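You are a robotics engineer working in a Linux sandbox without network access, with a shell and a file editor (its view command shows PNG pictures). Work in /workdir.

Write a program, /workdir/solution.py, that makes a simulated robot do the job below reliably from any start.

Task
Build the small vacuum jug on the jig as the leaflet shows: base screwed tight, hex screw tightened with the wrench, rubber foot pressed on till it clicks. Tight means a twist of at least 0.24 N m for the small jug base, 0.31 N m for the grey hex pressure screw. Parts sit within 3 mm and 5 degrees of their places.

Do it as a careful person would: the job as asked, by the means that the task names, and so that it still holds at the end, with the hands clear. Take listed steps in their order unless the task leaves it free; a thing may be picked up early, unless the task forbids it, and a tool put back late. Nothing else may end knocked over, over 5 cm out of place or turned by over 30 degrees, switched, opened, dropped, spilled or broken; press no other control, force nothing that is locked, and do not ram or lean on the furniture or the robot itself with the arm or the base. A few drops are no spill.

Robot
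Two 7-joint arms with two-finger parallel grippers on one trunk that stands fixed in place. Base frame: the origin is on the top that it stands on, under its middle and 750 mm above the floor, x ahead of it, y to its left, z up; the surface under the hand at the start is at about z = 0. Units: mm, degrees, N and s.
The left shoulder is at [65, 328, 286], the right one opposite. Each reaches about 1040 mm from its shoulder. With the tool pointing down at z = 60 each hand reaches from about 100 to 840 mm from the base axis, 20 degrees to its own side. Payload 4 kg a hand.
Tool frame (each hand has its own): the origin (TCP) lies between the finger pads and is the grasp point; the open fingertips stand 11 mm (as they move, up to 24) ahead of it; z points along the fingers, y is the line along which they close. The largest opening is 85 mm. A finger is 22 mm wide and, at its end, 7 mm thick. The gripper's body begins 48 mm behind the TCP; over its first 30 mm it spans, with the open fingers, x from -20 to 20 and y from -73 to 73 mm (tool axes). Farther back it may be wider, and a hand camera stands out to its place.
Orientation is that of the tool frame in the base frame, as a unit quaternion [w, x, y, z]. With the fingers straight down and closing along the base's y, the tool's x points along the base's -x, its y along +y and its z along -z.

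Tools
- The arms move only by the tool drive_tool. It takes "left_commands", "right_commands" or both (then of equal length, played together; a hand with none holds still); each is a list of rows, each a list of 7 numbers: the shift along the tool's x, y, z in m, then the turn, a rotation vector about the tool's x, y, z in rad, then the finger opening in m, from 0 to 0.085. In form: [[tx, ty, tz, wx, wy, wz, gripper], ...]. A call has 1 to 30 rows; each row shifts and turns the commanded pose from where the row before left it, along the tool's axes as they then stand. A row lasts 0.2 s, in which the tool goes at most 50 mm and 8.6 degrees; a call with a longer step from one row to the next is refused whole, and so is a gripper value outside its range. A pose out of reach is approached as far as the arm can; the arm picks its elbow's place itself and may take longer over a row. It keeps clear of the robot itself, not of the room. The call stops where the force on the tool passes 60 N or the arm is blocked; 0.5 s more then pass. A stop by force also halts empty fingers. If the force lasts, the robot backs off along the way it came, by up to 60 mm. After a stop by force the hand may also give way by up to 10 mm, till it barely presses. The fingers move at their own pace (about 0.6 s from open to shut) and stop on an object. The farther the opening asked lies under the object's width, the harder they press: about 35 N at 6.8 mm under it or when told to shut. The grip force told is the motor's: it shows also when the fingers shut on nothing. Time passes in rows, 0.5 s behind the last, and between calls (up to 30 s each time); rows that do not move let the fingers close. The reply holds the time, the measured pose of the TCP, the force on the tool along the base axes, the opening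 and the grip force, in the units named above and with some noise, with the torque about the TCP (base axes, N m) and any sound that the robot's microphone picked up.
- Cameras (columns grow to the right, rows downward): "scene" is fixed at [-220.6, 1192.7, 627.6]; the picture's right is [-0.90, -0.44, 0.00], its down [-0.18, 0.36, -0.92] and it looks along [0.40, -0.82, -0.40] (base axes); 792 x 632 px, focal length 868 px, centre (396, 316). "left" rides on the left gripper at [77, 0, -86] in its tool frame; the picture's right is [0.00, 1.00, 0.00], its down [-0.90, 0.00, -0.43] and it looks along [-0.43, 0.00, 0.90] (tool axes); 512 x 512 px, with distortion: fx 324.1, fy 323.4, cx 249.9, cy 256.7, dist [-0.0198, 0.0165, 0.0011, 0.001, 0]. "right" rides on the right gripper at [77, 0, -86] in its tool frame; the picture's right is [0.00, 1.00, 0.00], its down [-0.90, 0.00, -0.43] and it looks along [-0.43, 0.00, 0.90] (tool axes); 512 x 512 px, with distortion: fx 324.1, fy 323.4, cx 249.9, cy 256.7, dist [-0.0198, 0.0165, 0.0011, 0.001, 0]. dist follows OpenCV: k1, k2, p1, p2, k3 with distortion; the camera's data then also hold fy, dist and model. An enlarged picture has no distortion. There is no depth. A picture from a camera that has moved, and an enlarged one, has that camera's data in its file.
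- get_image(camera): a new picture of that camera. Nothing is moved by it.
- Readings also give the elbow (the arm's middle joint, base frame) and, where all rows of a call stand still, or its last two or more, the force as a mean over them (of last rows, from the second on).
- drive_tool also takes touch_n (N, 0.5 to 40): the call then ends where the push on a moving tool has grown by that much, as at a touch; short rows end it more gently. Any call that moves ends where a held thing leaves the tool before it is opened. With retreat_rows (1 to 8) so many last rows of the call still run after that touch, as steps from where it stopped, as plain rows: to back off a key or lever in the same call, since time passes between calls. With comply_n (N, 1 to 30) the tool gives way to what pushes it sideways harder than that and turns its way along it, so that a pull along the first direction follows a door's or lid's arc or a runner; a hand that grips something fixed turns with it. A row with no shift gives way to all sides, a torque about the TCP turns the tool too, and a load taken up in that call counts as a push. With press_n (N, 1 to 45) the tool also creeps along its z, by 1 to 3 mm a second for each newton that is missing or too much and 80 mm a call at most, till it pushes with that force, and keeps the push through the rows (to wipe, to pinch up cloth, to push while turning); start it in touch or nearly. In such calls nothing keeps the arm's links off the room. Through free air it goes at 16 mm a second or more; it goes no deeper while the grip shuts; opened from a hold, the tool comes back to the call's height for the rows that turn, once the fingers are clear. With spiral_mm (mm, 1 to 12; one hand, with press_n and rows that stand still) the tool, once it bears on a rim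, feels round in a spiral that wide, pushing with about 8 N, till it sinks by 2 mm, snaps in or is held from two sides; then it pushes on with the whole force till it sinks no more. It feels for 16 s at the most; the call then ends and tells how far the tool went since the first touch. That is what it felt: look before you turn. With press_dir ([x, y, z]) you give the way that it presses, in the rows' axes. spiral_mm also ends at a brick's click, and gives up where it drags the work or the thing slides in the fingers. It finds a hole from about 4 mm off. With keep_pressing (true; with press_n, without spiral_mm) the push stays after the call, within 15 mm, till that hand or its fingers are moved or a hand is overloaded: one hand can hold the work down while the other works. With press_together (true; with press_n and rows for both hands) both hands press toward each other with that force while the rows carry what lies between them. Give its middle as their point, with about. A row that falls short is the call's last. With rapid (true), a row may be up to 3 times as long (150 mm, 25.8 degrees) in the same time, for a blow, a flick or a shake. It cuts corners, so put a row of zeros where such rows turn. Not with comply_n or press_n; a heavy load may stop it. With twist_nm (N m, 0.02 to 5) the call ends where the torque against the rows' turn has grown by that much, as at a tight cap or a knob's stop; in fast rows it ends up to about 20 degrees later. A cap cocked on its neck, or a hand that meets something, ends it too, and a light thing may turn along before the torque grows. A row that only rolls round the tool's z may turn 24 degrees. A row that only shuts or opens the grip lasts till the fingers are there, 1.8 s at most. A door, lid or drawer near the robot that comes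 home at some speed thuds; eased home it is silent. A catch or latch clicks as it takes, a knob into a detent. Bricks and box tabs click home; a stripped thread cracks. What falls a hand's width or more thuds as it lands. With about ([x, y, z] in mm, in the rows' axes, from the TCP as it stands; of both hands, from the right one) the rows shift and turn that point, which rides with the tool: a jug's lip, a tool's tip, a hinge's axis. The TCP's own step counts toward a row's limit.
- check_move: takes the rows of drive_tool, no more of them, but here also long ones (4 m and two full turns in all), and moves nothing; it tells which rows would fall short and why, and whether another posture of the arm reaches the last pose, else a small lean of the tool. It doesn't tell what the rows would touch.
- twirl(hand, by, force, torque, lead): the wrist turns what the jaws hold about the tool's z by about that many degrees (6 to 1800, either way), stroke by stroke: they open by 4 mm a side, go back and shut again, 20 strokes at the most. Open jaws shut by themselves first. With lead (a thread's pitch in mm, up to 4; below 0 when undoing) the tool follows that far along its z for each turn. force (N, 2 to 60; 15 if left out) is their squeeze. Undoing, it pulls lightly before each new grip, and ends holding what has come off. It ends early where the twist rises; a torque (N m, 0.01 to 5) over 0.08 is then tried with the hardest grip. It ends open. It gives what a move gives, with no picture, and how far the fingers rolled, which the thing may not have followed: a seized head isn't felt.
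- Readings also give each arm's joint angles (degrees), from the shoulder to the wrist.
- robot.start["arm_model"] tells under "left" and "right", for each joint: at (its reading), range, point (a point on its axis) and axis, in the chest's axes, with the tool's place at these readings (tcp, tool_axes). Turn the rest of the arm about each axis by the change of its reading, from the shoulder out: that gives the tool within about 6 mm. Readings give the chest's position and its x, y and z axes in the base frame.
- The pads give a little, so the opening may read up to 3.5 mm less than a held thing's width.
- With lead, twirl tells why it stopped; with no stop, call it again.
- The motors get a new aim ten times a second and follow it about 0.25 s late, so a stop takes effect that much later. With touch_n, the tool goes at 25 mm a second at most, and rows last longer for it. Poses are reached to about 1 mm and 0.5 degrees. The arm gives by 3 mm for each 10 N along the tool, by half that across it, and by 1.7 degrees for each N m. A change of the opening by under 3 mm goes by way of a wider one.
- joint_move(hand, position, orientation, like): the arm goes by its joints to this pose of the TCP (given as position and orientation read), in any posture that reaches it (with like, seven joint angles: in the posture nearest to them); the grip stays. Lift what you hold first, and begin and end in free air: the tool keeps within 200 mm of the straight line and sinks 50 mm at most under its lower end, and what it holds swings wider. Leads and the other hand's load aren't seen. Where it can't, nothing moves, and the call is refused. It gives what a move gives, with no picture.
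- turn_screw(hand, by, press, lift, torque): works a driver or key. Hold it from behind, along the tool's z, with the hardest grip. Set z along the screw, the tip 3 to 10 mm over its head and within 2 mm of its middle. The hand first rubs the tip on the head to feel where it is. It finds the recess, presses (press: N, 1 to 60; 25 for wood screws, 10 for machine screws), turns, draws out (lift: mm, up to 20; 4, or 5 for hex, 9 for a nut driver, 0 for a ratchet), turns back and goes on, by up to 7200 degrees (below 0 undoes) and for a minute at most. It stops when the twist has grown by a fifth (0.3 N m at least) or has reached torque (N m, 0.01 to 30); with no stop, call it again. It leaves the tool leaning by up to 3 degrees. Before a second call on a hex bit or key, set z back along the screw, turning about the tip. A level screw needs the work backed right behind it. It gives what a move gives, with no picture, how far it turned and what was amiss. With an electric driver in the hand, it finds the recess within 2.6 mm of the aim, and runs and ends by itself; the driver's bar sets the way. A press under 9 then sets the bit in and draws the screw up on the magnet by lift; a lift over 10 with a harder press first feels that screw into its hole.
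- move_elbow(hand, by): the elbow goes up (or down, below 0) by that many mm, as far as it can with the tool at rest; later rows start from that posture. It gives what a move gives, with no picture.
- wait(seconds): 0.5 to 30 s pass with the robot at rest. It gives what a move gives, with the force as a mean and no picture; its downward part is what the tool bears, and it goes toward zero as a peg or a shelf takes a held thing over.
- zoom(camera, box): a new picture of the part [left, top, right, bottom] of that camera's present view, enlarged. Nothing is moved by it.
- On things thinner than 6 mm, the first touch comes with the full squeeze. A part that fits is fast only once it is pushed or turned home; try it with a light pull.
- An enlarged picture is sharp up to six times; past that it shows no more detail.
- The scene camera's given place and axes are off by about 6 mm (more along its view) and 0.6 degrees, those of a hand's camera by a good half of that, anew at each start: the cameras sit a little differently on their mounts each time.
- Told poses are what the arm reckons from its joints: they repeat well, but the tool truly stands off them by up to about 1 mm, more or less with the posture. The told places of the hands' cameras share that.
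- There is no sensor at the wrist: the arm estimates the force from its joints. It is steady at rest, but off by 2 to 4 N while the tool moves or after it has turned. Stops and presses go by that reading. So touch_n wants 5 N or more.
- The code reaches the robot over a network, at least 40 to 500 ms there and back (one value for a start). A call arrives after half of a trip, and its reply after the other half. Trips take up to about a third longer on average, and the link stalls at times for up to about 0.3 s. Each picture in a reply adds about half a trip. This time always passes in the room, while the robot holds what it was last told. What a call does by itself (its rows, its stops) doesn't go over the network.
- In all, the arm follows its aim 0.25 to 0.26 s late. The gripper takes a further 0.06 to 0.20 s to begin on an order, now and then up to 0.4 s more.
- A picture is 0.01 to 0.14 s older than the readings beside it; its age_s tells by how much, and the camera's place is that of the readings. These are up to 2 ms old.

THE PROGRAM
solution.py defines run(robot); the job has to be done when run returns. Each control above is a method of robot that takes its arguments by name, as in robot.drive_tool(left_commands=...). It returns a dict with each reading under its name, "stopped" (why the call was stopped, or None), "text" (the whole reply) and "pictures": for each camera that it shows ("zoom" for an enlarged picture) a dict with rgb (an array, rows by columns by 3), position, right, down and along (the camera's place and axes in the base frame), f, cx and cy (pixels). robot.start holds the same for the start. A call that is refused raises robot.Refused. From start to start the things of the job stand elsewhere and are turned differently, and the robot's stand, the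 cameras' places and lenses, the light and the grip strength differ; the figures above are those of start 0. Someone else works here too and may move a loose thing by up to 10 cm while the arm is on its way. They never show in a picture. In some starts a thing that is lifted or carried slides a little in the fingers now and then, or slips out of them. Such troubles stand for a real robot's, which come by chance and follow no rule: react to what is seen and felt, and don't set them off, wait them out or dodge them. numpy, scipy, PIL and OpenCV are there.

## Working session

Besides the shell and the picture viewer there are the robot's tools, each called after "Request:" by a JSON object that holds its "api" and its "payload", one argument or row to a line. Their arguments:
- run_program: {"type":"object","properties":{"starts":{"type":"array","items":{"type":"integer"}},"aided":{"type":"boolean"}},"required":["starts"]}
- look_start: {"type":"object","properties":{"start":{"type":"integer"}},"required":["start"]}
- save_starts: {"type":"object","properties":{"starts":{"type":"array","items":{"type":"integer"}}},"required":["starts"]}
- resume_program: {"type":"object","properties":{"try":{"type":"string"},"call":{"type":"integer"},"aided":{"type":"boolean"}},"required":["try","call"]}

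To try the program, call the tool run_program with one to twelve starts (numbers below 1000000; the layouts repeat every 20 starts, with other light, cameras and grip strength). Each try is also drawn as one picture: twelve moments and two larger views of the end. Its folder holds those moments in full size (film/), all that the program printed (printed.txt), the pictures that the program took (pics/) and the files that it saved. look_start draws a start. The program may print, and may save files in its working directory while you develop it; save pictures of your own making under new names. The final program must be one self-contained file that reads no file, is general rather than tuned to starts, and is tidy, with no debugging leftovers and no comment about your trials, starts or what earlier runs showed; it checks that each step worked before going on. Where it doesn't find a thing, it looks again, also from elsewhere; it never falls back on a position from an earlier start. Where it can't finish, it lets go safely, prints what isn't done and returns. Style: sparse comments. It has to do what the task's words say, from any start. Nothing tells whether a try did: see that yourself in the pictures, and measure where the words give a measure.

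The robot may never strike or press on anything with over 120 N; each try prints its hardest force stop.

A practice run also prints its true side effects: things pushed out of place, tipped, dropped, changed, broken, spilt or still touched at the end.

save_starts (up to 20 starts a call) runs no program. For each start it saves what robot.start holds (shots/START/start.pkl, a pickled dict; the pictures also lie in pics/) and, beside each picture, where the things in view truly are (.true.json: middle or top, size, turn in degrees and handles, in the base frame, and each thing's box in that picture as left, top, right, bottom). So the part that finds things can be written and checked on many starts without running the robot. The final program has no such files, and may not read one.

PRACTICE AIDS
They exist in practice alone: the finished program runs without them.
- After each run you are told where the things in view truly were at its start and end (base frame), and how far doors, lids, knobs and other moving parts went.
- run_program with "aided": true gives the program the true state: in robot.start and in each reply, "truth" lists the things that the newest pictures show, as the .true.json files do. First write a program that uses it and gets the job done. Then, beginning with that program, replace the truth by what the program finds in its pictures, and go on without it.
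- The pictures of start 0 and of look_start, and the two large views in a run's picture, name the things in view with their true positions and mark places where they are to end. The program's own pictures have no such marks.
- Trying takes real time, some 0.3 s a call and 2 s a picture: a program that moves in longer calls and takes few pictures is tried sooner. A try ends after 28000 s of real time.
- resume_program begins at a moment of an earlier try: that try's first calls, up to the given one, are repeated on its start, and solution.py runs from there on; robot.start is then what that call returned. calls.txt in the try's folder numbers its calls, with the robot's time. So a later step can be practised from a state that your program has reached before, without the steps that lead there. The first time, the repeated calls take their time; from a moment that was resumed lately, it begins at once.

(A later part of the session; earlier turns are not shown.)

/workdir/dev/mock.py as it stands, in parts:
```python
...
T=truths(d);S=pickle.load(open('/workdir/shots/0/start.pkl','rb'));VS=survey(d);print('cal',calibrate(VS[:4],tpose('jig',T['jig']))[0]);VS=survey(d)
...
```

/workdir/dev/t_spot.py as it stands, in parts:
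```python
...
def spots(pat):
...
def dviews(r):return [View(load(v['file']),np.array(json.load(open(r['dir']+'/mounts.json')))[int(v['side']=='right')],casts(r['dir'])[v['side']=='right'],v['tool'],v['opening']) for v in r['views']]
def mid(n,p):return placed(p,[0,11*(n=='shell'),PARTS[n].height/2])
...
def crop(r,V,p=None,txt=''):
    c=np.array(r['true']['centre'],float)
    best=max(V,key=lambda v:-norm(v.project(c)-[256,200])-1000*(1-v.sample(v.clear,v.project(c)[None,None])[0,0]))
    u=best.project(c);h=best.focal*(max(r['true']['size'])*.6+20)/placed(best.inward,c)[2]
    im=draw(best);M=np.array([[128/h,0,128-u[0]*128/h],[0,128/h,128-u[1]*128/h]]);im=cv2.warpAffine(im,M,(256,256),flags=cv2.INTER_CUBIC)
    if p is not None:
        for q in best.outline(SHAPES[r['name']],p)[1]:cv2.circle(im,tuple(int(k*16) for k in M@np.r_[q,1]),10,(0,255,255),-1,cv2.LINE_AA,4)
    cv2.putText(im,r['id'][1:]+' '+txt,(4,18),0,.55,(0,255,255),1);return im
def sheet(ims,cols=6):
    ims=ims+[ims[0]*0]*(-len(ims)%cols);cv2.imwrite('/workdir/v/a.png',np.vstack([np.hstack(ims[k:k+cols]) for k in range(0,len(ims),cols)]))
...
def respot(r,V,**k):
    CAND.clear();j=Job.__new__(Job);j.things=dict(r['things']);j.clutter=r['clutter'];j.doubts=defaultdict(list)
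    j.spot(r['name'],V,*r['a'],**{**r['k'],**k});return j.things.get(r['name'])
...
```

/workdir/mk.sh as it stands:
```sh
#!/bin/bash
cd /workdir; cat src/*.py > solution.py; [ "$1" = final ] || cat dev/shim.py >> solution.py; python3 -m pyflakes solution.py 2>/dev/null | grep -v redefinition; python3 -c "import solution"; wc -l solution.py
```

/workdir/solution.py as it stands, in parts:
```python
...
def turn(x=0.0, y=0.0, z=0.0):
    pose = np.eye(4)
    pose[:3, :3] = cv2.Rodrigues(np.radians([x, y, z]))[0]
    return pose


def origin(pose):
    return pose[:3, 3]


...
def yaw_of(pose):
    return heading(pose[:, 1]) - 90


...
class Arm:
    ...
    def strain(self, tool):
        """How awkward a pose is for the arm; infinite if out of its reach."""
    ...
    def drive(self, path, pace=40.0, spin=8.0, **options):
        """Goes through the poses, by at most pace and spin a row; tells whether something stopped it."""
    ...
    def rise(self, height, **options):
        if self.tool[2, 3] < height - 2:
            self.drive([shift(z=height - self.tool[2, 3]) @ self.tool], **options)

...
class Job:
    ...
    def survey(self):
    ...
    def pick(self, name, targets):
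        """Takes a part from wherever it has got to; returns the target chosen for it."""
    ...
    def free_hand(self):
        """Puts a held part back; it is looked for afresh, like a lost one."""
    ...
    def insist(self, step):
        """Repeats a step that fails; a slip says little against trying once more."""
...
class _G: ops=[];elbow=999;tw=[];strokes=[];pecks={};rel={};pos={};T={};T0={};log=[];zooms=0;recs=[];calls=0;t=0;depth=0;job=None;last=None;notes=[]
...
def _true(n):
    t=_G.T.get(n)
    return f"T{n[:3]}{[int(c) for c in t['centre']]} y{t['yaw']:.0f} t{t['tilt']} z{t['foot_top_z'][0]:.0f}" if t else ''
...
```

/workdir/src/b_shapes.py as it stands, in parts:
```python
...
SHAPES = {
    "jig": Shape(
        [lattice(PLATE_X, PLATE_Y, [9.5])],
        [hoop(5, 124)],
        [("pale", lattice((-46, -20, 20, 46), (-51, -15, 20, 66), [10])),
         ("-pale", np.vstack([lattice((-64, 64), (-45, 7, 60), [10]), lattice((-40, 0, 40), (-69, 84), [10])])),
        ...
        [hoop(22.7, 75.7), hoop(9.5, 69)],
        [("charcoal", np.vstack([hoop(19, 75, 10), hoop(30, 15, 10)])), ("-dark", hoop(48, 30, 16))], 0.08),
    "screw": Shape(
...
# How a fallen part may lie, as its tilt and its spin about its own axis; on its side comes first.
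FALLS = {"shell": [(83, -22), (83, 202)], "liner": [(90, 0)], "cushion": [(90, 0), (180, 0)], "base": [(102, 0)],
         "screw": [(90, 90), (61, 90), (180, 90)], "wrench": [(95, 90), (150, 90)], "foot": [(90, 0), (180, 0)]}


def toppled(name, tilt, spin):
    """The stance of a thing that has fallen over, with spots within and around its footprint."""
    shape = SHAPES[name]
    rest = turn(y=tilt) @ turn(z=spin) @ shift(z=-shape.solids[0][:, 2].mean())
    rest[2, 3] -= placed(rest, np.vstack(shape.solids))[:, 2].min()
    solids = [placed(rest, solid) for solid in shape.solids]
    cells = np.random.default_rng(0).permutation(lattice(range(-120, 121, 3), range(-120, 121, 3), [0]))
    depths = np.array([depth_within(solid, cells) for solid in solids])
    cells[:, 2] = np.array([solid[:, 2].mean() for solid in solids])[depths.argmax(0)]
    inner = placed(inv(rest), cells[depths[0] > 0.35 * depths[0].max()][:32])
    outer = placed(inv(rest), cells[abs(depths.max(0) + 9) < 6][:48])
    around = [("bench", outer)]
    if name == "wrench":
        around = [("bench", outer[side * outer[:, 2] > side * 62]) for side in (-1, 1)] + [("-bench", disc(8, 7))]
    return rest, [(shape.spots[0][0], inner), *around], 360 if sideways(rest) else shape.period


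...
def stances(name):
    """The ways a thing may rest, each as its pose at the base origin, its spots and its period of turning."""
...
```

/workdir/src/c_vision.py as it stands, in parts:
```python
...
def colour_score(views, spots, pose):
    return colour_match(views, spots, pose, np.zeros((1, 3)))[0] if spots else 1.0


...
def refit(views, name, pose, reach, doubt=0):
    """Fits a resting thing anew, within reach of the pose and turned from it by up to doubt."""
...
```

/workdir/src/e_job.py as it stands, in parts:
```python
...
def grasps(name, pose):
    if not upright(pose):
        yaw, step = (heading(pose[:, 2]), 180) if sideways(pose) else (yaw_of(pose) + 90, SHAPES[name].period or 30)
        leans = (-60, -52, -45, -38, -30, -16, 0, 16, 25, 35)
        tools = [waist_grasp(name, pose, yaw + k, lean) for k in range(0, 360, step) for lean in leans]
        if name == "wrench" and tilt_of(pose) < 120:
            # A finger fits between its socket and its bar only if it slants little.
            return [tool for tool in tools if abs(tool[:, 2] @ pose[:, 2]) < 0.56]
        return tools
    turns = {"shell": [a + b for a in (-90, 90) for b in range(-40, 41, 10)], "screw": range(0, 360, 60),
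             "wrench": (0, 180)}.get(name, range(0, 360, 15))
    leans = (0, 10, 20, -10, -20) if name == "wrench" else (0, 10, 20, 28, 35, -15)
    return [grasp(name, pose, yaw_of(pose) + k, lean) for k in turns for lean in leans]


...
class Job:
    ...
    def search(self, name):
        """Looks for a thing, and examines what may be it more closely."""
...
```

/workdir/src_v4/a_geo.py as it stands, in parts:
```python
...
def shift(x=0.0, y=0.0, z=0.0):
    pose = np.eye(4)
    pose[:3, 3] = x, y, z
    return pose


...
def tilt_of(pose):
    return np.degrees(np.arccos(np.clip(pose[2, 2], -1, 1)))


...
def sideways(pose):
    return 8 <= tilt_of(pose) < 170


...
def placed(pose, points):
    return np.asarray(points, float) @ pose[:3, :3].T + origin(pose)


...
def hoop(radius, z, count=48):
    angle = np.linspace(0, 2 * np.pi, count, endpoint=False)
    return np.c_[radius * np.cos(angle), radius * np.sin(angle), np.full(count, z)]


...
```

```bash
cd /workdir && sed -n 13,200p runs/035_start226/log.txt | grep -v "EXC\|spot" | cut -c1-200 | head -36; echo; sed -n 13,200p runs/035_start228/log.txt | grep -v "EXC\|freed" | cut -c1-200 | head -70
```

```text
[47 127s]   sight shell True 0.31 [373.1 126.9   0.0] y39.1 t0 d [ 0.7 -0.6  0.0  0.4] Tshe[382, 119, 53] y134 t0 z0 z# 16
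[50 133s]   took shell op 68.4 [ 29  24  -5 116   4  40 -16] Tshe[373, 119, 57] y128 t10 z-6
[50 133s]  picked shell op 68.4 gf 3.4 [ 29  24  -5 116   4  40 -16]
[51 135s]   SLIDE shell [ 0.6 -0.6  2.7 -1.0] tool [373.2 127.4 255.6]
[54 138s]  inhand shell [323.6 -59.4 154.0] y-0.2 t0 [4, 5, 7, 9, 4, 5, 5, 19, 22, 22] used [  4.6   0.9 -22.9  -1.0   7.7] Tshe[319, -65, 183] y89 t9 z121 z# 17
[57 142s]    ! ['r6: touch'] [325.2, -62.2, 232.5] F [-1.6, -0.4, 1.3] Mz 0.1 op 65.7 Tshe[321, -68, 167] y81 t8 z107
[60 145s]    ! ['r3: touch'] [323.9, -63.0, 231.9] F [0.4, 0.2, -0.2] Mz 0.06 op 65.7 Tshe[319, -69, 168] y80 t7 z107
[63 148s]    ! ['r3: touch'] [324.9, -61.3, 231.8] F [-0.3, -0.2, 0.5] Mz 0.02 op 65.7 Tshe[320, -68, 167] y80 t7 z107
[66 154s]    SLIDE shell [ 4.9 -0.5 -1.7 -7.0] tool [325.4 -62.0 148.8]
[70 158s]  sight shell True 0.28 [323.2 -58.7  10.0] y-30.0 t0 d [ -0.0   1.0   0.0 -29.9] Tshe[323, -70, 63] y81 t0 z10 z# 18
[79 167s] freed
[79 167s]    plan shell 3.0 right pick [ 45.9 377.9 104.8  75.1   0.0] place [ 45.7 378.7 104.8 -95.5   0.0] [324.4 -59.0  10.0] y0.2 t0
[84 180s]   sight shell True 0.33 [324.4 -57.9  10.0] y-187.9 t0 d [1.5 0.7 0.0 1.1] Tshe[323, -70, 63] y81 t0 z10 z# 22
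[87 187s]   took shell op 71.1 [ 22  27 -32 113  20  45  57] Tshe[324, -70, 88] y82 t0 z35
[87 187s]  picked shell op 71.1 gf 25.9 [ 22  27 -32 113  20  45  57]
[88 188s]   SLIDE shell [ -1.3   5.2 146.9   5.0] tool [323.9 -58.5 255.1]
[92 192s]  sight shell True 0.35 [324.8 -58.6  10.0] y-169.3 t0 d [ 0.4  0.3  0.0 18.4] Tshe[328, -71, 63] y101 t0 z10 z# 23
[99 202s] freed
[99 202s]    plan shell 2.6 right pick [ 45.7 379.1 104.8 -84.1   0.0] place [ 45.7 378.7 104.8  84.5   0.0] [324.4 -59.0  10.0] y0.2 t0
[102 209s]   sight shell True 0.32 [325.3 -58.6  10.0] y-168.3 t0 d [ 0.7 -0.1  0.0  0.1] Tshe[328, -71, 63] y101 t0 z10 z# 27
[105 216s]   took shell op 71.1 [ 34  24 -15 114   9  43 -92] Tshe[328, -71, 88] y101 t0 z35
[105 216s]  picked shell op 71.1 gf 25.3 [ 34  24 -15 114   9  43 -92]
[108 223s]    SLIDE shell [-2.2  1.2 -0.9  1.0] tool [324.7 -58.0 249.6]
[109 223s]  inhand shell [324.9 -58.8 154.2] y0.6 t0 [33, 33, 14, 9, 34, 14, 14, 8, 7, 10] used [-0.5  1.2 -0.0  0.1  0.4] Tshe[327, -47, 208] y-90 t1 z154 z# 28
[112 228s]    SLIDE shell [  3.2 -10.4 104.2  -1.0] tool [323.7 -59.8 208.7]
[112 228s]    ! ['r12: the held thing left the tool'] [323.7, -59.8, 208.7] F [0.0, -0.6, -1.0] Mz -0.01 op 62.1 Tshe[316, -53, 63] y-38 t0 z10
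[116 232s]  sight shell True 0.31 [325.2 -59.5  10.0] y-14.3 t0 d [  0.8  -0.5   0.0 -14.2] Tshe[316, -53, 63] y-38 t0 z10 z# 29
[124 243s] freed
[124 243s]    plan shell 0.4 right pick [ 45.6 378.5 104.8  56.8   0.0] place [ 45.7 378.7 104.8   4.5   0.0] [324.4 -59.0  10.0] y0.2 t0
[128 248s]   sight shell True 0.31 [325.0 -59.3  10.0] y51.8 t0 d [ 0.1  0.4  0.0 -0.6] Tshe[316, -53, 63] y-38 t0 z10 z# 33
[131 255s]   took shell op 71.1 [ 17  29 -40 113  26  46  31] Tshe[317, -52, 88] y-38 t1 z35
[131 255s]  picked shell op 71.1 gf 25.6 [ 17  29 -40 113  26  46  31]
[135 259s]  inhand shell [324.0 -59.1 152.9] y0.3 t0 [33, 34, 16, 13, 34, 20, 15, 9, 10, 5] used [-0.7 -1.0 -0.0 -0.2  0.5] Tshe[324, -47, 207] y-89 t1 z153 z# 34
[140 273s]    ! ['r17: touch'] [324.8, -59.8, 105.1] F [-0.9, -0.4, 1.5] Mz 0.06 op 71.1 Tshe[325, -49, 63] y-90 t1 z10
[140 273s]  lowered shell True [ 1.1 -0.0 -0.3] Tshe[325, -49, 63] y-90 t1 z10
[145 277s]  sight shell True 0.29 [323.8 -59.5  10.0] y-0.2 t0 d [-0.6 -0.6  0.0 -0.4] Tshe[324, -49, 63] y-90 t0 z10 z# 35

[51 135s]   sight shell True 0.34 [500.6 316.7   0.0] y5.1 t0 d [ 0.7 -0.9  0.0  2.9] Tshe[495, 329, 53] y-63 t0 z0 z# 16
[54 142s]   took shell op 71.7 [ -2  31  -5 103   4  46  40] Tshe[495, 329, 78] y-63 t0 z25
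[54 142s]  picked shell op 71.7 gf 26.3 [ -2  31  -5 103   4  46  40]
[56 146s]    SLIDE shell [ -89.2 -232.2  186.0   83.0] tool [426.6 162.0 255.7]
[56 146s]    ! ['heard: thud', 'r8: the held thing left the tool'] [426.6, 162.0, 255.7] F [-1.3, -0.6, 0.7] Mz -0.18 op 61.2 Tshe[532, 397, 28] y-74 t83 z-31
[65 156s]    spot shell 340 [485.5 368.5  25.5] y17.4 t83 ['8t83', '5t83', '4t83', '4t83'] Tshe[532, 397, 28] y-74 t83 z-31 # 9
[71 171s]    spot shell 35 [485.3 368.8  25.5] y18.4 t83 ['15t83', '14t83', '9t83', '3t83'] Tshe[532, 397, 28] y-74 t83 z-31 # 10
[71 171s]    plan shell None
[71 171s]    plan shell 4.0 left pick [  5.3 430.6  41.2  13.1 -16.0] place [  9.4 374.7  41.2  20.6 -16.0] [426.6 389.2  25.5] y30.0 t83
[77 208s]   took shell op 71.7 [ -2  37   5 108   1  20 -14] Tshe[533, 396, 54] y-73 t88 z-3
[82 222s]     ! ['r4: touch'] [503.8, 432.8, 42.1] F [-0.6, -0.7, 1.8] Mz -0.05 op 71.7 Tshe[466, 425, 29] y-62 t88 z-28
[83 224s]     ! ['r5: touch'] [503.4, 432.8, 42.1] F [-0.5, 0.1, 0.0] Mz -0.02 op 71.7 Tshe[466, 425, 29] y-62 t88 z-28
[86 228s]   set [426.6 389.2  25.5] y30.0 t83 ['Tshe[465, 423, 28] y-63 t83 z-31']
[93 237s]    spot shell 340 [424.0 385.3  25.5] y30.1 t83 ['19t83', '18t83', '9t83', '7t83'] Tshe[465, 423, 28] y-63 t83 z-31 # 11
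[100 251s]    spot shell 35 [424.0 386.1  25.5] y29.5 t83 ['17t83', '17t83', '17t83', '12t83'] Tshe[465, 423, 28] y-63 t83 z-31 # 12
[100 251s]    plan shell 20.7 left pick [ 15.6 544.3  42.1  13.8  16.0] place [ -47.5  545.0   99.9 -110.5  -67.0] [ 160.0 -180.0    0.0] y-180.0 t0
[106 282s]   took shell op 71.7 [-10  47  10  84 -11  65  -6] Tshe[465, 423, 53] y-64 t84 z-5
[112 297s]    inhand shell [ 159.7 -180.3   79.2] y-180.1 t0 [33, 2, 4, 3, 3, 15, 16, 19, 20, 37, 33, 33, 27, 25, 17, 25, 24, 17, 27] used [ 1.6 -0.6  0.0 -1.4 -1.1] Tshe[161, -192, 132] y88 t1 z78 z#
[114 304s]     SLIDE shell [ -1.1   2.1  -1.2 -83.0] tool [ 163.2 -178.7  100.5]
[114 304s]     ! ['r17: touch'] [163.2, -178.7, 100.5] F [0.4, 0.5, 0.8] Mz 0.11 op 71.7 Tshe[160, -191, 53] y90 t1 z0
[115 305s]     ! ['r4: touch'] [163.7, -178.2, 100.5] F [0.1, -0.1, 2.1] Mz -0.03 op 71.7 Tshe[161, -191, 53] y90 t0 z0
[118 309s]   set [ 160.0 -180.0    0.0] y-180.0 t0 ['Tshe[162, -191, 53] y90 t0 z0']
[118 309s]    plan shell 6.2 left pick [-78.9 519.7  94.8 -51.1   0.0] place [-55.9 471.9 104.8 105.9   0.0] [324.4 -60.9  10.0] y-0.1 t0
[122 317s]   sight shell True 0.34 [ 159.9 -180.3    0.0] y-180.8 t0 d [-0.1 -0.3  0.0 -0.8] Tshe[162, -191, 53] y90 t0 z0 z# 32
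[125 324s]   took shell op 71.1 [81 39  4 87 -3 55 54] Tshe[161, -191, 78] y90 t0 z25
[125 324s]  picked shell op 71.1 gf 26.4 [81 39  4 87 -3 55 54]
[126 326s]   SLIDE shell [   6.6 -166.7  163.2  118.0] tool [ 159.0 -180.3  255.3]
[126 326s]   ! ['heard: thud'] [159.0, -180.3, 255.3] F [0.4, 0.2, -1.7] Mz -0.16 op 61.5 Tshe[283, -304, 50] y-28 t118 z-19
[127 327s]  MOVED screw [  49.0 -124.0    1.0] Tscr[340, -463, 12] y-140 t61 z-11 tool [ 159.0 -180.3  255.3]
[137 348s]    spot shell 340 [ 240.4 -391.4   25.5] y53.1 t83 ['19t83', '9t83', '7t83', '7t83'] Tshe[265, -344, 28] y-40 t83 z-31 # 13
[143 365s]    spot shell 35 [ 241.0 -392.6   25.5] y53.5 t83 ['20t83', '19t83', '16t83', '16t83'] Tshe[265, -344, 28] y-40 t83 z-31 # 14
[143 365s]    plan shell 15.8 right pick [ 24.9 381.5  41.4  28.6  35.0] place [-60.3 476.8 101.2 112.3 -48.0] [ 440.0 -560.0    0.0] y30.0 t0
[150 405s]   took shell op 71.7 [ 12  41 -18 119  30  59   0] Tshe[264, -344, 53] y-39 t83 z-5
[151 407s]     SLIDE shell [256.5  22.1  75.1  23.0] tool [ 301.5 -311.3  261.7]
[160 421s]    spot shell 340 [ 353.1 -284.5   25.5] y51.3 t83 ['15t83', '15t83', '14t83', '10t83'] Tshe[380, -237, 28] y-43 t83 z-31 # 15
[166 434s]    spot shell 35 [ 353.0 -284.2   25.5] y50.3 t83 ['12t83', '12t83', '11t83', '11t83'] Tshe[380, -237, 28] y-43 t83 z-31 # 16
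[166 434s]    plan shell 72.7 left pick [-49.0 626.1  42.1  99.3  16.0] place [ -47.5  545.0   99.9 -110.5  -67.0] [ 160.0 -180.0    0.0] y-180.0 t0
[166 434s]    plan shell 55.5 right pick [ 24.5 451.3  42.1  25.8  16.0] place [ 57.8 302.5  42.1   2.2  16.0] [ 129.2 -233.4   25.5] y60.0 t83
[166 434s]    plan shell None
[170 475s]      MOVED wrench [-4.0 14.0  5.0] Twre[442, -307, 41] y-101 t37 z-49 tool [ 415.7 -208.7  136.0]
[170 475s]      ! ['r20: touch'] [417.1, -206.8, 45.5] F [-1.6, 0.6, 1.5] Mz 0.28 op 84.7 
[172 478s]   took shell op 72.1 [ 14  39 -16 104  20  54   9] Tshe[377, -238, 51] y-41 t84 z-6
[177 494s]     ! ['r6: touch'] [180.1, -147.1, 46.3] F [0.1, -0.1, -0.2] Mz 0.15 op 72.1 Tshe[146, -184, 29] y-31 t85 z-28
[178 496s]     SLIDE shell [-1.0  0.2 -2.3  3.0] tool [ 179.8 -146.8   45.8]
[178 496s]     ! ['r4: touch'] [179.8, -146.8, 45.8] F [-0.3, 0.3, 0.8] Mz 0.11 op 72.1 Tshe[146, -184, 29] y-31 t87 z-27
[181 499s]   set [ 129.2 -233.4   25.5] y60.0 t83 ['Tshe[144, -187, 28] y-32 t83 z-31']
[188 509s]    spot shell 340 [ 127.0 -238.9   25.5] y60.6 t83 ['22t83', '22t83', '21t83', '12t83'] Tshe[144, -187, 28] y-32 t83 z-31 # 17
[194 523s]    spot shell 35 [ 126.7 -238.5   25.5] y60.8 t83 ['18t83', '18t83', '13t83', '11t83'] Tshe[144, -187, 28] y-32 t83 z-31 # 18
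[194 523s]    plan shell 12.9 left pick [-61.1 395.5  41.6 -58.1 -30.0] place [-51.3 532.7 100.9  73.3  53.0] [ 160.0 -180.0    0.0] y-180.0 t0
[202 567s]   took shell op 71.7 [ 37  44 -36 115  -8  11  67] Tshe[145, -188, 54] y-32 t84 z-5
[203 569s]     SLIDE shell [-128.0   -5.3  167.9   -1.0] tool [ 175.4 -152.7  251.0]
[203 569s]     ! ['r5: the held thing left the tool'] [175.4, -152.7, 251.0] F [0.2, 0.1, -0.4] Mz -0.05 op 61.5 Tshe[162, -167, 28] y-23 t83 z-31
[214 587s]    spot shell 340 [ 154.0 -220.3   25.5] y70.1 t83 ['20t83', '20t83', '13t83', '12t83'] Tshe[162, -167, 28] y-23 t83 z-31 # 19
[221 602s]    spot shell 35 [ 152.9 -219.7   25.5] y69.7 t83 ['18t83', '18t83', '12t83', '12t83'] Tshe[162, -167, 28] y-23 t83 z-31 # 20
[221 602s]    plan shell 12.6 left pick [-59.8 360.0  41.6 -50.5 -30.0] place [-51.3 532.7 100.9  73.3  53.0] [ 160.0 -180.0    0.0] y-180.0 t0
[229 647s]   took shell op 71.7 [ 35  42 -35 121  -4   2  56] Tshe[163, -168, 53] y-24 t84 z-5
[233 659s]    inhand shell [ 159.8 -179.6   79.8] y-179.9 t0 [21, 9, 6, 10, 10, 17, 20, 20, 18, 23, 29, 24, 16, 13, 12, 7, 4, 2, 4] used [-1.3  1.0 -1.1  2.2 -3.7] Tshe[161, -191, 133] y89 t1 z79 z# 6
[234 661s]      SLIDE shell [  2.6   0.0  -0.3 -83.0] tool [ 165.9 -176.8  136.7]
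[235 666s]     ! ['r18: touch'] [165.6, -176.9, 100.7] F [-1.3, -1.2, -1.7] Mz 0.0 op 71.7 Tshe[163, -190, 53] y93 t0 z0
[236 667s]     ! ['r5: touch'] [165.6, -177.1, 100.7] F [-0.6, 0.9, 0.5] Mz 0.11 op 71.7 Tshe[163, -190, 53] y92 t1 z0
[239 671s]   set [ 160.0 -180.0    0.0] y-180.0 t0 ['Tshe[164, -191, 53] y92 t0 z0']
[239 671s]    plan shell 6.2 left pick [-78.9 519.7  94.8 -51.1   0.0] place [-55.9 471.9 104.8 105.9   0.0] [324.4 -60.9  10.0] y-0.1 t0
[243 680s]   sight shell True 0.34 [ 162.0 -180.4    0.0] y-178.5 t0 d [ 2.0 -0.4  0.0  1.5] Tshe[164, -191, 53] y92 t0 z0 z# 62
[246 687s]   took shell op 71.1 [ 60  44 -33  85  26  59  29] Tshe[164, -191, 78] y92 t0 z25
[246 687s]  picked shell op 71.1 gf 25.4 [ 60  44 -33  85  26  59  29]
[250 694s]  inhand shell [324.7 -60.8 154.3] y-0.1 t0 [31, 34, 16, 16, 34, 34, 19, 12, 4, 7] used [ 0.4  0.5  0.0 -0.0 -0.2] Tshe[324, -49, 207] y-90 t0 z154 z# 63
[253 704s]    SLIDE shell [ 2.8 -0.1 -1.2  0.0] tool [323.9 -60.6 131.1]
[255 709s]    ! ['r17: touch'] [323.9, -61.0, 106.6] F [0.5, 0.8, -0.2] Mz 0.02 op 71.1 Tshe[324, -48, 64] y-89 t1 z10
[255 709s]  lowered shell True [-0.6 -0.8  0.6] Tshe[324, -48, 64] y-89 t1 z10
[260 713s]  sight shell True 0.29 [324.3 -61.3  10.0] y0.4 t0 d [-0.1 -0.4  0.0  0.1] Tshe[325, -48, 63] y-89 t0 z10 z# 64
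```

```bash
cd /workdir && python - <<'EOF'
import glob,re,collections
C=collections.defaultdict(set)
for f in glob.glob('runs/*/log.txt'):
    for l in open(f):
        if ' spot ' in l:
            m=re.search(r'T(\w\w\w)\[(-?\d+), (-?\d+), (-?\d+)\] y-?\d+ t(\d+)',l)
            if m and int(m[5])>8 and not (m[1]=='lin' and m[2]=='378'):C[m[1],int(round(int(m[5])/10)*10)].add((f[5:-8].replace('_start','/'),int(m[2])//30,int(m[3])//30))
for k in sorted(C):print(k,len({c[0] for c in C[k]}),sorted({c[0] for c in C[k]})[-3:])
n=0;sl=collections.Counter();tk=0;ts=0
for f in sorted(glob.glob('runs/0[23]*/log.txt')):
    s=open(f).read();r=f[5:8]
    if 'e_drop' in s or r in('025','029','030','031'):continue
    k=len(re.findall('EXC drive  Lost',s));sl[k]+=1
print(sl)
EOF
```

```text
('bas', 100) 7 ['027/44', '027/48', '027/57']
('bas', 180) 1 ['027/46']
('cus', 180) 4 ['025/6', '025/7', '026/31']
('foo', 30) 1 ['026/31']
('foo', 140) 1 ['034/223']
('lin', 60) 1 ['025/3']
('lin', 80) 1 ['025/6']
('lin', 90) 8 ['032/63', '033/220', '034/220']
('rin', 80) 1 ['025/3']
('rin', 170) 1 ['025/7']
('rin', 180) 2 ['025/2', '025/6']
('scr', 60) 4 ['025/7', '027/46', '027/57']
('scr', 90) 4 ['027/44', '027/48', '027/57']
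('scr', 180) 3 ['025/2', '025/3', '027/44']
('she', 80) 8 ['027/46', '027/57', '035/228']
('she', 90) 3 ['027/48', '027/57', '035/230']
('she', 100) 1 ['035/230']
('wre', 70) 1 ['028/63']
('wre', 90) 1 ['029/10']
('wre', 100) 19 ['031/4', '032/63', '033/219']
('wre', 150) 10 ['028/70', '029/18', '030/7']
Counter({0: 53, 1: 8, 3: 4, 2: 3, 4: 2})
```

```bash
cd /workdir && cat dev/t_spot2.py; cat dev/e_drop3.py; grep -n "spot base" runs/027_start46/log.txt | cut -c1-170
```

```text
exec(open('/workdir/dev/t_spot.py').read())
S=spots(sys.argv[1]);ims=[];st=defaultdict(list)
S=[r for r in S if r['kind'] in sys.argv[2] and r['true'] and (len(sys.argv)<4 or r['name'] in sys.argv[3])]
for r in S:
    if r['kind']=='local':r['a']=(r['a'][0],340)
    r['in']=not r['a'] or norm((np.array(r['true']['centre'])-r['a'][0])[:2])<r['a'][1]
for r in uniq([r for r in S if r['in']]):
    V=dviews(r);n=r['name'];t0=time.time();p=respot(r,V);c=np.array(r['true']['centre']);tr=[int(100*s) for s,q in CAND if good(r,q)][:1]
    st[n].append(f"{(tr+[0])[0]}/{([int(100*s) for s,q in CAND if not good(r,q)]+[0])[0]}");st['time'].append(f'{time.time()-t0:.0f}')
    if CAND and good(r,CAND[0][1]) and CAND[0][0]>.7*SHAPES[n].least:continue
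    print(r['id'],r['kind'],n,'t',r['true']['tilt'],c,'|',*[f"{int(100*s)}:t{tilt_of(q):.0f}d{norm(mid(n,q)-c):.0f}" for s,q in CAND[:4]],'| true',tr,flush=True)
    G=[q for s,q in CAND if norm(mid(n,q)-c)<30];ims.append(crop(r,V,G[0] if G else None,r['kind']))
seen=set()
for r in S:
    key=(r['dir'],r['name'],*np.round(np.array(r['a'][0][:2])/40)) if r['a'] else 0
    if r['kind']=='close' and norm((np.array(r['true']['centre'])-r['a'][0])[:2])>70 and key not in seen:
        seen.add(key);respot(r,dviews(r));st['false '+r['name']].append(str(int(100*CAND[0][0])) if CAND else '0')
for k,v in st.items():print(k,*v)
if ims:sheet(ims)

def _run(robot):
    job=Job(robot);job.survey();rng=np.random.default_rng(int(job.arms[0].mount[0]*1e6)%9999);n='wrench'
    for k in range(N):
        _G.notes=[];_log('=====',n)
        try:
            job.pick(n,dict.fromkeys(job.arms,[job.things[n]]))
            arm=job.arm;arm.rise(arm.tool[2,3]+rng.uniform(20,60))
            arm.drive([arm.tool@turn(x=rng.choice([-34,34]))])
            arm.load_width=None;arm.set_jaws(85);arm.drive([arm.tool@shift(z=-80)]);arm.drive([shift(*origin(arm.tool))@pointing(yaw_of(arm.tool))]);job.free_hand()
            job.insist(job.return_wrench)
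            t=_G.T[n]
            print('OK' if t['tilt']%180<3 else 'BAD',[x.replace(' '+n,'') for x in _G.notes[_G.notes.index("search wrench")+1:]])
        except (Trouble,robot.Refused) as e:
            print(n,'X',e,_true(n));job.free_hand();break
    _G.notes=[]
5:[44 108s] spot base inf [ 321.1 -308.7    0.0] y0.0 t0 ['25t0', '2t0', '2t0', '1t0'] Tbas[320, -310, 38] y-109 t0 z0 # 2
107:[258 578s]   spot base 340 [ 300.6 -307.6    0.0] y0.0 t0 ['24t0', '10t102', '10t102', '10t102'] Tbas[301, -309, 38] y-110 t0 z0 # 17
108:[264 588s]   spot base 35 [ 301.0 -308.1    0.0] y0.0 t0 ['11t0', '3t102', '3t102', '3t102'] Tbas[301, -309, 38] y-110 t0 z0 # 18
117:[283 616s]   spot base 340 [ 194.1 -348.9   41.0] y-149.6 t102 ['4t102', '3t102', '3t102', '2t102'] Tbas[167, -359, 38] y-26 t180 z0 # 19
118:[290 628s]   spot base 35 None ['2t102', '1t102', '1t102', '1t102'] Tbas[167, -359, 38] y-26 t180 z0 # 20
119:[321 689s]   spot base inf [ 154.1 -323.4   41.0] y-69.8 t102 ['2t102', '2t102', '2t102', '2t102'] Tbas[167, -359, 38] y-26 t180 z0 # 21
120:[356 762s]   spot base inf [526.1 -22.3   0.0] y0.0 t0 ['2t0', '2t102', '2t102', '2t102'] Tbas[167, -359, 38] y-26 t180 z0 # 22
121:[364 795s]   spot base 35 None ['1t0', '1t102', '1t0', '1t0'] Tbas[167, -359, 38] y-26 t180 z0 # 23
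125:[370 806s]   spot base 340 [ 194.4 -348.0   41.0] y-148.5 t102 ['5t102', '4t102', '3t102', '2t102'] Tbas[167, -359, 38] y-26 t180 z0 # 24
126:[377 819s]   spot base 35 None ['1t102', '1t102', '1t102', '1t102'] Tbas[167, -359, 38] y-26 t180 z0 # 25
127:[408 878s]   spot base inf [ 153.9 -322.6   41.0] y-69.5 t102 ['3t102', '2t102', '2t0', '2t102'] Tbas[167, -359, 38] y-26 t180 z0 # 26
128:[444 952s]   spot base inf [526.2 -24.2   0.0] y0.0 t0 ['3t0', '3t102', '3t102', '2t102'] Tbas[167, -359, 38] y-26 t180 z0 # 27
129:[452 984s]   spot base 35 None ['1t102', '1t102', '1t0', '1t0'] Tbas[167, -359, 38] y-26 t180 z0 # 28
```

```bash
cd /workdir && cat > /tmp/t.py <<'EOF'
exec(open('/workdir/dev/t_spot.py').read())
FALLS['base']=[(102,0),(180,0)]
S=[r for r in spots('027_start46') if r['name']=='base' and r['true']['tilt']>170][:3]
ims=[]
for under in ((),(hoop(32,0),),(hoop(33,0),hoop(9.5,69))):
    SHAPES['base'].under=under
    for r in S:
        V=dviews(r);p=respot(r,V);print(r['id'],r['kind'],*[f"{int(100*s)}:t{tilt_of(q):.0f}d{norm(mid('base',q)-r['true']['centre']):.0f}" for s,q in CAND[:4]])
r=S[1];V=dviews(r);p=shift(167,-359)@stances('base')[2][0];p,s=refit(V,'base',p,6);print(s,[colour_score(V,[q],p) for q in stances('base')[2][1]],colour_score(V,[('dark',stances('base')[2][1][0][1])],p))
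sheet([crop(r,[v],q) for v in V for q in (None,p)])
EOF
python /tmp/t.py
```

```text
027/46#19 local 4:t102d11 3:t102d8 2:t102d7 2:t102d18
027/46#20 close 1:t102d17 1:t102d12 1:t102d10 0:t102d10
027/46#21 global 2:t102d5 1:t102d7 1:t102d7 1:t102d5
027/46#19 local 3:t102d10 3:t102d8 2:t102d7 2:t102d18
027/46#20 close 1:t102d18 0:t102d15 0:t102d21 0:t102d10
027/46#21 global 2:t102d6 1:t102d7 1:t102d8 1:t102d24
027/46#19 local 3:t102d8 2:t102d7 2:t102d9 2:t102d18
027/46#20 close 1:t180d2 1:t102d17 1:t102d10 0:t102d15
027/46#21 global 1:t102d7 1:t102d8 1:t102d8 1:t102d26
0.09924260526895523 [np.float64(0.32967970651738787), np.float64(0.4940141473219395)] 0.8723431124406703
```

View /workdir/v/a.png

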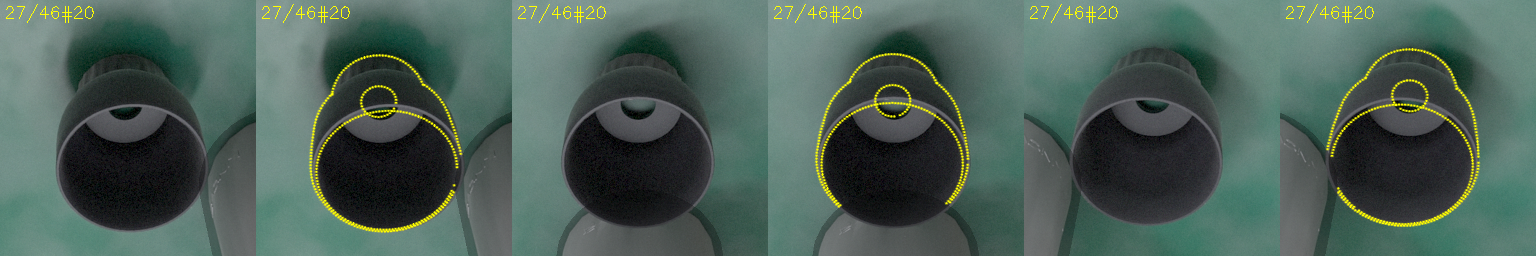

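```bash
cd /workdir && python dev/t_spot2.py '02[5-8]*' local,close base | tail -4; python - <<'EOF'
import sys;sys.path.insert(0,'dev');from ed import *
sub(S,'''("-dark", hoop(48, 30, 16))], 0.08),''','''("-dark", hoop(48, 30, 16))], 0.08,
        under=(hoop(35.3, 0), hoop(34, 0))),''')
sub(S,'''FALLS = {"shell": [(83, -22), (83, 202)], "liner": [(90, 0)], "cushion": [(90, 0), (180, 0)], "base": [(102, 0)],
         "screw": [(90, 90), (61, 90), (180, 90)], "wrench": [(95, 90), (150, 90)], "foot": [(90, 0), (180, 0)]}''',
'''FALLS = {"shell": [(83, -22), (83, 202)], "liner": [(90, 0)], "cushion": [(90, 0), (180, 0)],
         "base": [(102, 0), (180, 0)], "screw": [(90, 90), (61, 90), (180, 90)],
         "wrench": [(95, 90), (150, 90), (37, 0)], "foot": [(90, 0), (180, 0)]}''')
sub(S,'''    solids = [placed(rest, solid) for solid in shape.solids]
''','''    if tilt < 45:
        return rest, shape.spots, 360
    solids = [placed(rest, solid) for solid in shape.solids]
''')
sub(S,'''    return rest, [(shape.spots[0][0], inner), *around], 360 if sideways(rest) else shape.period''',
'''    colour = "dark" if name == "base" else shape.spots[0][0]
    return rest, [(colour, inner), *around], 360 if sideways(rest) else shape.period''')
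sub(J,'''            # A finger fits between its socket and its bar only if it slants little.
            return [tool for tool in tools if abs(tool[:, 2] @ pose[:, 2]) < 0.56]
''','''            # The fingers fit past its bar only nearly along its axis, or nearly across it.
            low, high = (0.92, 1) if tilt_of(pose) < 45 else (0, 0.56)
            return [tool for tool in tools if low <= abs(tool[:, 2] @ pose[:, 2]) <= high]
''')
EOF
python dev/t_spot2.py '02[5-8]*' local,close base | tail -8;  python dev/t_spot2.py '03[0-3]*' local,close wrench | tail -8 | cut -c1-900
```

```text
027/48#39 close base t 102 [643. 267.  33.] | 1:t102d7 1:t102d8 1:t102d11 1:t102d11 | true [1]
base 0/1 23/14 16/3 22/9 10/3 27/11 18/4 24/3 26/5 21/2 23/9 10/3 0/4 0/1 1/1 28/9 17/4 25/10 21/3 24/10 13/3
time 1 2 2 1 2 1 1 2 2 2 1 2 1 2 2 2 3 2 2 1 2
false base 0 0 3
025/2#72 local base t 102 [544.  67.  33.] | 1:t102d387 1:t102d479 1:t102d403 1:t102d423 | true []
027/48#39 close base t 102 [643. 267.  33.] | 1:t102d25 1:t102d6 1:t102d30 1:t102d11 | true [1]
base 0/1 23/9 19/3 22/11 10/3 27/8 18/4 28/4 30/8 23/3 23/12 10/5 17/7 8/3 1/1 32/9 21/3 30/11 23/3 24/12 13/4
time 1 2 3 2 2 2 2 2 1 2 1 2 1 2 2 2 3 2 3 2 3
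false base 0 0 3
Still running in the background as job /tmp/bash_jobs.1000/274f2e470ea5 (pid 9488).
```

```bash
cd /workdir && tail -n +10 /tmp/bash_jobs.1000/274f2e470ea5/stdout | cut -c1-700; cat > dev/e_inj2.py <<'EOF'


def _run(robot):
    job=Job(robot);job.survey()
    n='wrench';_G.notes=[]
    try:
        job.pick(n,dict.fromkeys(job.arms,[job.things[n]]))
        arm=job.arm;home=job.sources[n][-1];arm.rise(arm.tool[2,3]+20)
        G=[shift(*origin(home)[:2])@turn(z=yaw_of(home))@shift(20*s,0,0)@turn(y=35*s)@shift(-20*s,0,0) for s in (1,-1)]
        g=min(G,key=lambda g:arm.strain(g@inv(job.grip)))
        arm.drive([shift(z=25)@g@inv(job.grip)],pace=10,spin=4);arm.drive([shift(z=-3)@g@inv(job.grip)],pace=2,touch_n=5)
        arm.load_width=None;job.free_hand()
        job.insist(job.return_wrench)
        t=_G.T[n];print('OK' if t['tilt']<3 else 'BAD',[x.replace(' '+n,'') for x in _G.notes])
    except (Trouble,robot.Refused) as e:
        print(n,'X',e,_true(n));job.free_hand()
    _G.notes=[]
EOF
./mk.sh; cat dev/e_inj2.py >> solution.py; python dev/mock.py runs/033_start220 0 0 "dict(wrench=3,base=2)" 2>&1 | tail -8
```

```text
030/7#15 local wrench t 95 [ 572. -187.   20.] | 6:t37d101 3:t96d324 2:t37d312 2:t0d338 | true []
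031/18#13 local wrench t 95 [ 432. -104.   21.] | 6:t95d1 5:t95d1 4:t0d238 3:t95d59 | true [6]
wrench 12/8 9/6 10/4 16/2 14/2 17/4 14/7 11/3 21/5 19/4 16/4 17/2 15/5 19/9 17/6 20/2 23/6 18/4 16/4 16/3 16/4 15/3 13/5 13/2 21/4 17/5 20/6 20/7 0/6 11/3 11/5 13/5 15/7 16/5 20/5 16/2 13/2 11/1 7/6 14/4 15/3 16/3 6/4 12/4 15/3 16/4 13/6 16/3 18/3 13/4 15/6 18/3 13/3 14/3 17/7 20/9 16/6 12/3 17/4 12/2 18/4 11/3 20/4 15/3 15/3 13/1 14/7 19/6 17/2 18/2
time 8 6 9 6 9 5 7 3 6 4 6 5 7 6 7 8 9 8 9 6 7 5 10 6 8 5 10 7 5 6 11 5 7 6 6 4 7 6 7 7 7 5 9 8 7 4 9 6 8 6 9 6 8 5 11 8 7 4 9 6 8 5 7 6 10 7 8 6 8 6
false wrench 2
1469 solution.py
  route base 180> 180 2 right [ 54. 401.  70.  11.   0.] [ 78. 481.  70.  12.   0.] 8s
  route base 180> 180 2 right [ 54. 401.  70.  -7.   0.] [ 78. 481.  70.  12.   0.] 8s
  route base 180> 180 2 right [ 54. 401.  70. -15.   0.] [ 78. 481.  70.  12.   0.] 8s
  route base 180> 180 2 right [ 54. 401.  70. -11.   0.] [ 78. 481.  70.  12.   0.] 6s
  route base 180> 180 2 right [ 54. 401.  70. -12.   0.] [ 78. 481.  70.  12.   0.] 7s
  route base 180> 180 2 right [ 54. 401.  70.   4.   0.] [ 78. 481.  70.  12.   0.] 7s
Stopped: the base could not be picked up. Not done: base on the shell, base screwed tight, screw in the base, screw started, wrench on the screw, screw tightened, wrench off the screw, screw checked, foot on the base, foot pressed home, wrench put back.
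1259 calls 388 s
```

Request:
{"api": "run_program", "payload": {
  "starts": [1,2,5,9],
  "aided": true
}}

```text
start 1: the program ran to its end; ended at 1568 s after 624 calls; force stops 0; side effects: none; picture: runs/036_start1/film.png
truly, at the start (base frame, mm): small jug shell middle [379.0, 82.0, 53.0], turned 41.0 degrees; small seal ring middle [385.0, 286.0, 37.0], turned -90.0 degrees; small glass liner middle [498.0, 293.0, 66.0], turned 16.0 degrees; red rubber cushion middle [291.0, 266.0, 7.0], turned 124.0 degrees; small jug base middle [181.0, -60.0, 38.0], turned 53.0 degrees; grey hex pressure screw middle [299.0, -450.0, 11.0], turned 169.0 degrees; grey rubber foot middle [170.0, -334.0, 11.0], turned 17.0 degrees; leaflet middle [609.0, -134.0, 133.0], turned -87.0 degrees; bench socket wrench middle [401.0, -274.0, 36.0], turned -119.0 degrees
truly, at the end (base frame, mm): small jug shell middle [379.0, 82.0, 53.0], turned 41.0 degrees; small seal ring middle [385.0, 286.0, 37.0], turned -90.0 degrees; small glass liner middle [498.0, 293.0, 66.0], turned 16.0 degrees; red rubber cushion middle [291.0, 266.0, 7.0], turned 124.0 degrees; small jug base middle [181.0, -60.0, 38.0], turned 53.0 degrees; grey hex pressure screw middle [299.0, -450.0, 11.0], turned 169.0 degrees; grey rubber foot middle [170.0, -334.0, 11.0], turned 17.0 degrees; bench socket wrench middle [401.0, -273.0, 36.0], turned -119.0 degrees; leaflet middle [614.0, -132.0, 133.0], turned -85.0 degrees; box of rubber feet middle [645.0, -520.0, 35.0], turned -94.0 degrees
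Trying again: a part slipped out of the fingers.
Trying again: a part slipped out of the fingers.
Trying again: a part slipped out of the fingers.
Trying again: a part slipped out of the fingers.
Trying again: a part slipped out of the fingers.
Trying again: a part slipped out of the fingers.
OK ['moved 83', 'search', 'via 150>150', 'search', 'via 150>95', 'search', 'via 95>0', 'slide [-3  0  3 -3]', 'slide [-118  215  176   95]', 'search', 'via 95>95', 'search', 'via 95>0', 'slide [  1   1   2 -90]', 'slide [  2 -59 175  95]', 'search', 'via 95>95', 'search', 'via 95>0', 'search', 'via 95>95', 'search', 'via 95>0', 'slide [ 0  0 71  0]', 'search', 'slide [-2  1 63  0]', 'search', 'slide [ 28  -4 155  37]', 'slide [ 27 -84   6 113]', 'search', 'via 150>95', 'search', 'via 95>0', 'slide [  1  -1   5 -92]', 'slide [-23  56 140  95]', 'search', 'via 95>95', 'search', 'via 95>0', 'via 95>0', 'search', 'via 95>0']
elbow 255 cpu 370 []

start 2: the program ran to its end; ended at 428 s after 148 calls; force stops 0; side effects: none; picture: runs/036_start2/film.png
truly, at the start (base frame, mm): small jug shell middle [235.0, 137.0, 53.0], turned 23.0 degrees; small seal ring middle [385.0, 386.0, 37.0], turned -90.0 degrees; small glass liner middle [273.0, 329.0, 66.0], turned 13.0 degrees; red rubber cushion middle [487.0, 422.0, 7.0], turned -5.0 degrees; small jug base middle [307.0, -104.0, 38.0], turned -171.0 degrees; grey hex pressure screw middle [393.0, -67.0, 11.0], turned 4.0 degrees; grey rubber foot middle [142.0, -252.0, 11.0], turned -100.0 degrees; leaflet middle [563.0, 112.0, 133.0], turned -96.0 degrees; bench socket wrench middle [407.0, -263.0, 36.0], turned -70.0 degrees
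truly, at the end (base frame, mm): small jug shell middle [235.0, 137.0, 53.0], turned 23.0 degrees; small seal ring middle [385.0, 386.0, 37.0], turned -90.0 degrees; small glass liner middle [273.0, 329.0, 66.0], turned 13.0 degrees; red rubber cushion middle [487.0, 422.0, 7.0], turned -5.0 degrees; small jug base middle [307.0, -104.0, 38.0], turned -171.0 degrees; grey hex pressure screw middle [393.0, -67.0, 11.0], turned 4.0 degrees; grey rubber foot middle [142.0, -252.0, 11.0], turned -100.0 degrees; bench socket wrench middle [408.0, -265.0, 36.0], turned 100.0 degrees; box of rubber feet middle [645.0, -420.0, 35.0], turned -94.0 degrees; leaflet middle [563.0, 112.0, 133.0], turned -96.0 degrees
OK ['moved 82', 'moved 7', 'search', 'via 150>95', 'search', 'via 95>0']
elbow 476 cpu 65 []

start 5: the program ran to its end; ended at 158 s after 60 calls; force stops 0; side effects: none; picture: runs/036_start5/film.png
truly, at the start (base frame, mm): small jug shell middle [152.0, 97.0, 53.0], turned 150.0 degrees; small seal ring middle [385.0, 286.0, 37.0], turned -90.0 degrees; small glass liner middle [358.0, 112.0, 66.0], turned 72.0 degrees; red rubber cushion middle [217.0, 1.0, 7.0], turned 174.0 degrees; small jug base middle [201.0, -240.0, 38.0], turned 109.0 degrees; grey hex pressure screw middle [198.0, -445.0, 11.0], turned -151.0 degrees; grey rubber foot middle [199.0, -86.0, 11.0], turned -27.0 degrees; leaflet middle [566.0, -76.0, 133.0], turned -85.0 degrees; bench socket wrench middle [334.0, -274.0, 36.0], turned -98.0 degrees
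truly, at the end (base frame, mm): small jug shell middle [152.0, 97.0, 53.0], turned 150.0 degrees; small seal ring middle [385.0, 286.0, 37.0], turned -90.0 degrees; small glass liner middle [358.0, 112.0, 66.0], turned 72.0 degrees; red rubber cushion middle [217.0, 1.0, 7.0], turned 174.0 degrees; small jug base middle [201.0, -240.0, 38.0], turned 109.0 degrees; grey hex pressure screw middle [198.0, -445.0, 11.0], turned -151.0 degrees; grey rubber foot middle [199.0, -86.0, 11.0], turned -27.0 degrees; bench socket wrench middle [335.0, -273.0, 36.0], turned -98.0 degrees; leaflet middle [566.0, -76.0, 133.0], turned -85.0 degrees
wrench X a part slipped out of the fingers Twre[335, -273, 36] y-99 t0 z0
elbow 551 cpu 24 []

start 9: the program ran to its end; ended at 376 s after 140 calls; force stops 0; side effects: none; picture: runs/036_start9/film.png
truly, at the start (base frame, mm): small jug shell middle [182.0, 56.0, 53.0], turned -112.0 degrees; small seal ring middle [335.0, 436.0, 37.0], turned -90.0 degrees; small glass liner middle [271.0, 273.0, 66.0], turned 143.0 degrees; red rubber cushion middle [394.0, 140.0, 7.0], turned -52.0 degrees; small jug base middle [137.0, 240.0, 38.0], turned -94.0 degrees; grey hex pressure screw middle [378.0, 40.0, 11.0], turned 169.0 degrees; grey rubber foot middle [246.0, -278.0, 11.0], turned -81.0 degrees; box of cushions middle [605.0, 560.0, 30.0], turned -85.0 degrees; bench socket wrench middle [394.0, -117.0, 36.0], turned -101.0 degrees; leaflet middle [561.0, 108.0, 133.0], turned -90.0 degrees
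truly, at the end (base frame, mm): small jug shell middle [182.0, 56.0, 53.0], turned -112.0 degrees; small seal ring middle [335.0, 436.0, 37.0], turned -90.0 degrees; small glass liner middle [271.0, 273.0, 66.0], turned 143.0 degrees; red rubber cushion middle [394.0, 140.0, 7.0], turned -52.0 degrees; small jug base middle [137.0, 240.0, 38.0], turned -94.0 degrees; grey hex pressure screw middle [378.0, 40.0, 11.0], turned 169.0 degrees; grey rubber foot middle [246.0, -278.0, 11.0], turned -81.0 degrees; bench socket wrench middle [394.0, -118.0, 36.0], turned 79.0 degrees; leaflet middle [561.0, 108.0, 133.0], turned -90.0 degrees; box of rubber feet middle [595.0, -370.0, 35.0], turned -94.0 degrees
OK ['moved 86', 'moved 5', 'search', 'via 150>95', 'search', 'via 95>0']
elbow 485 cpu 73 []
```

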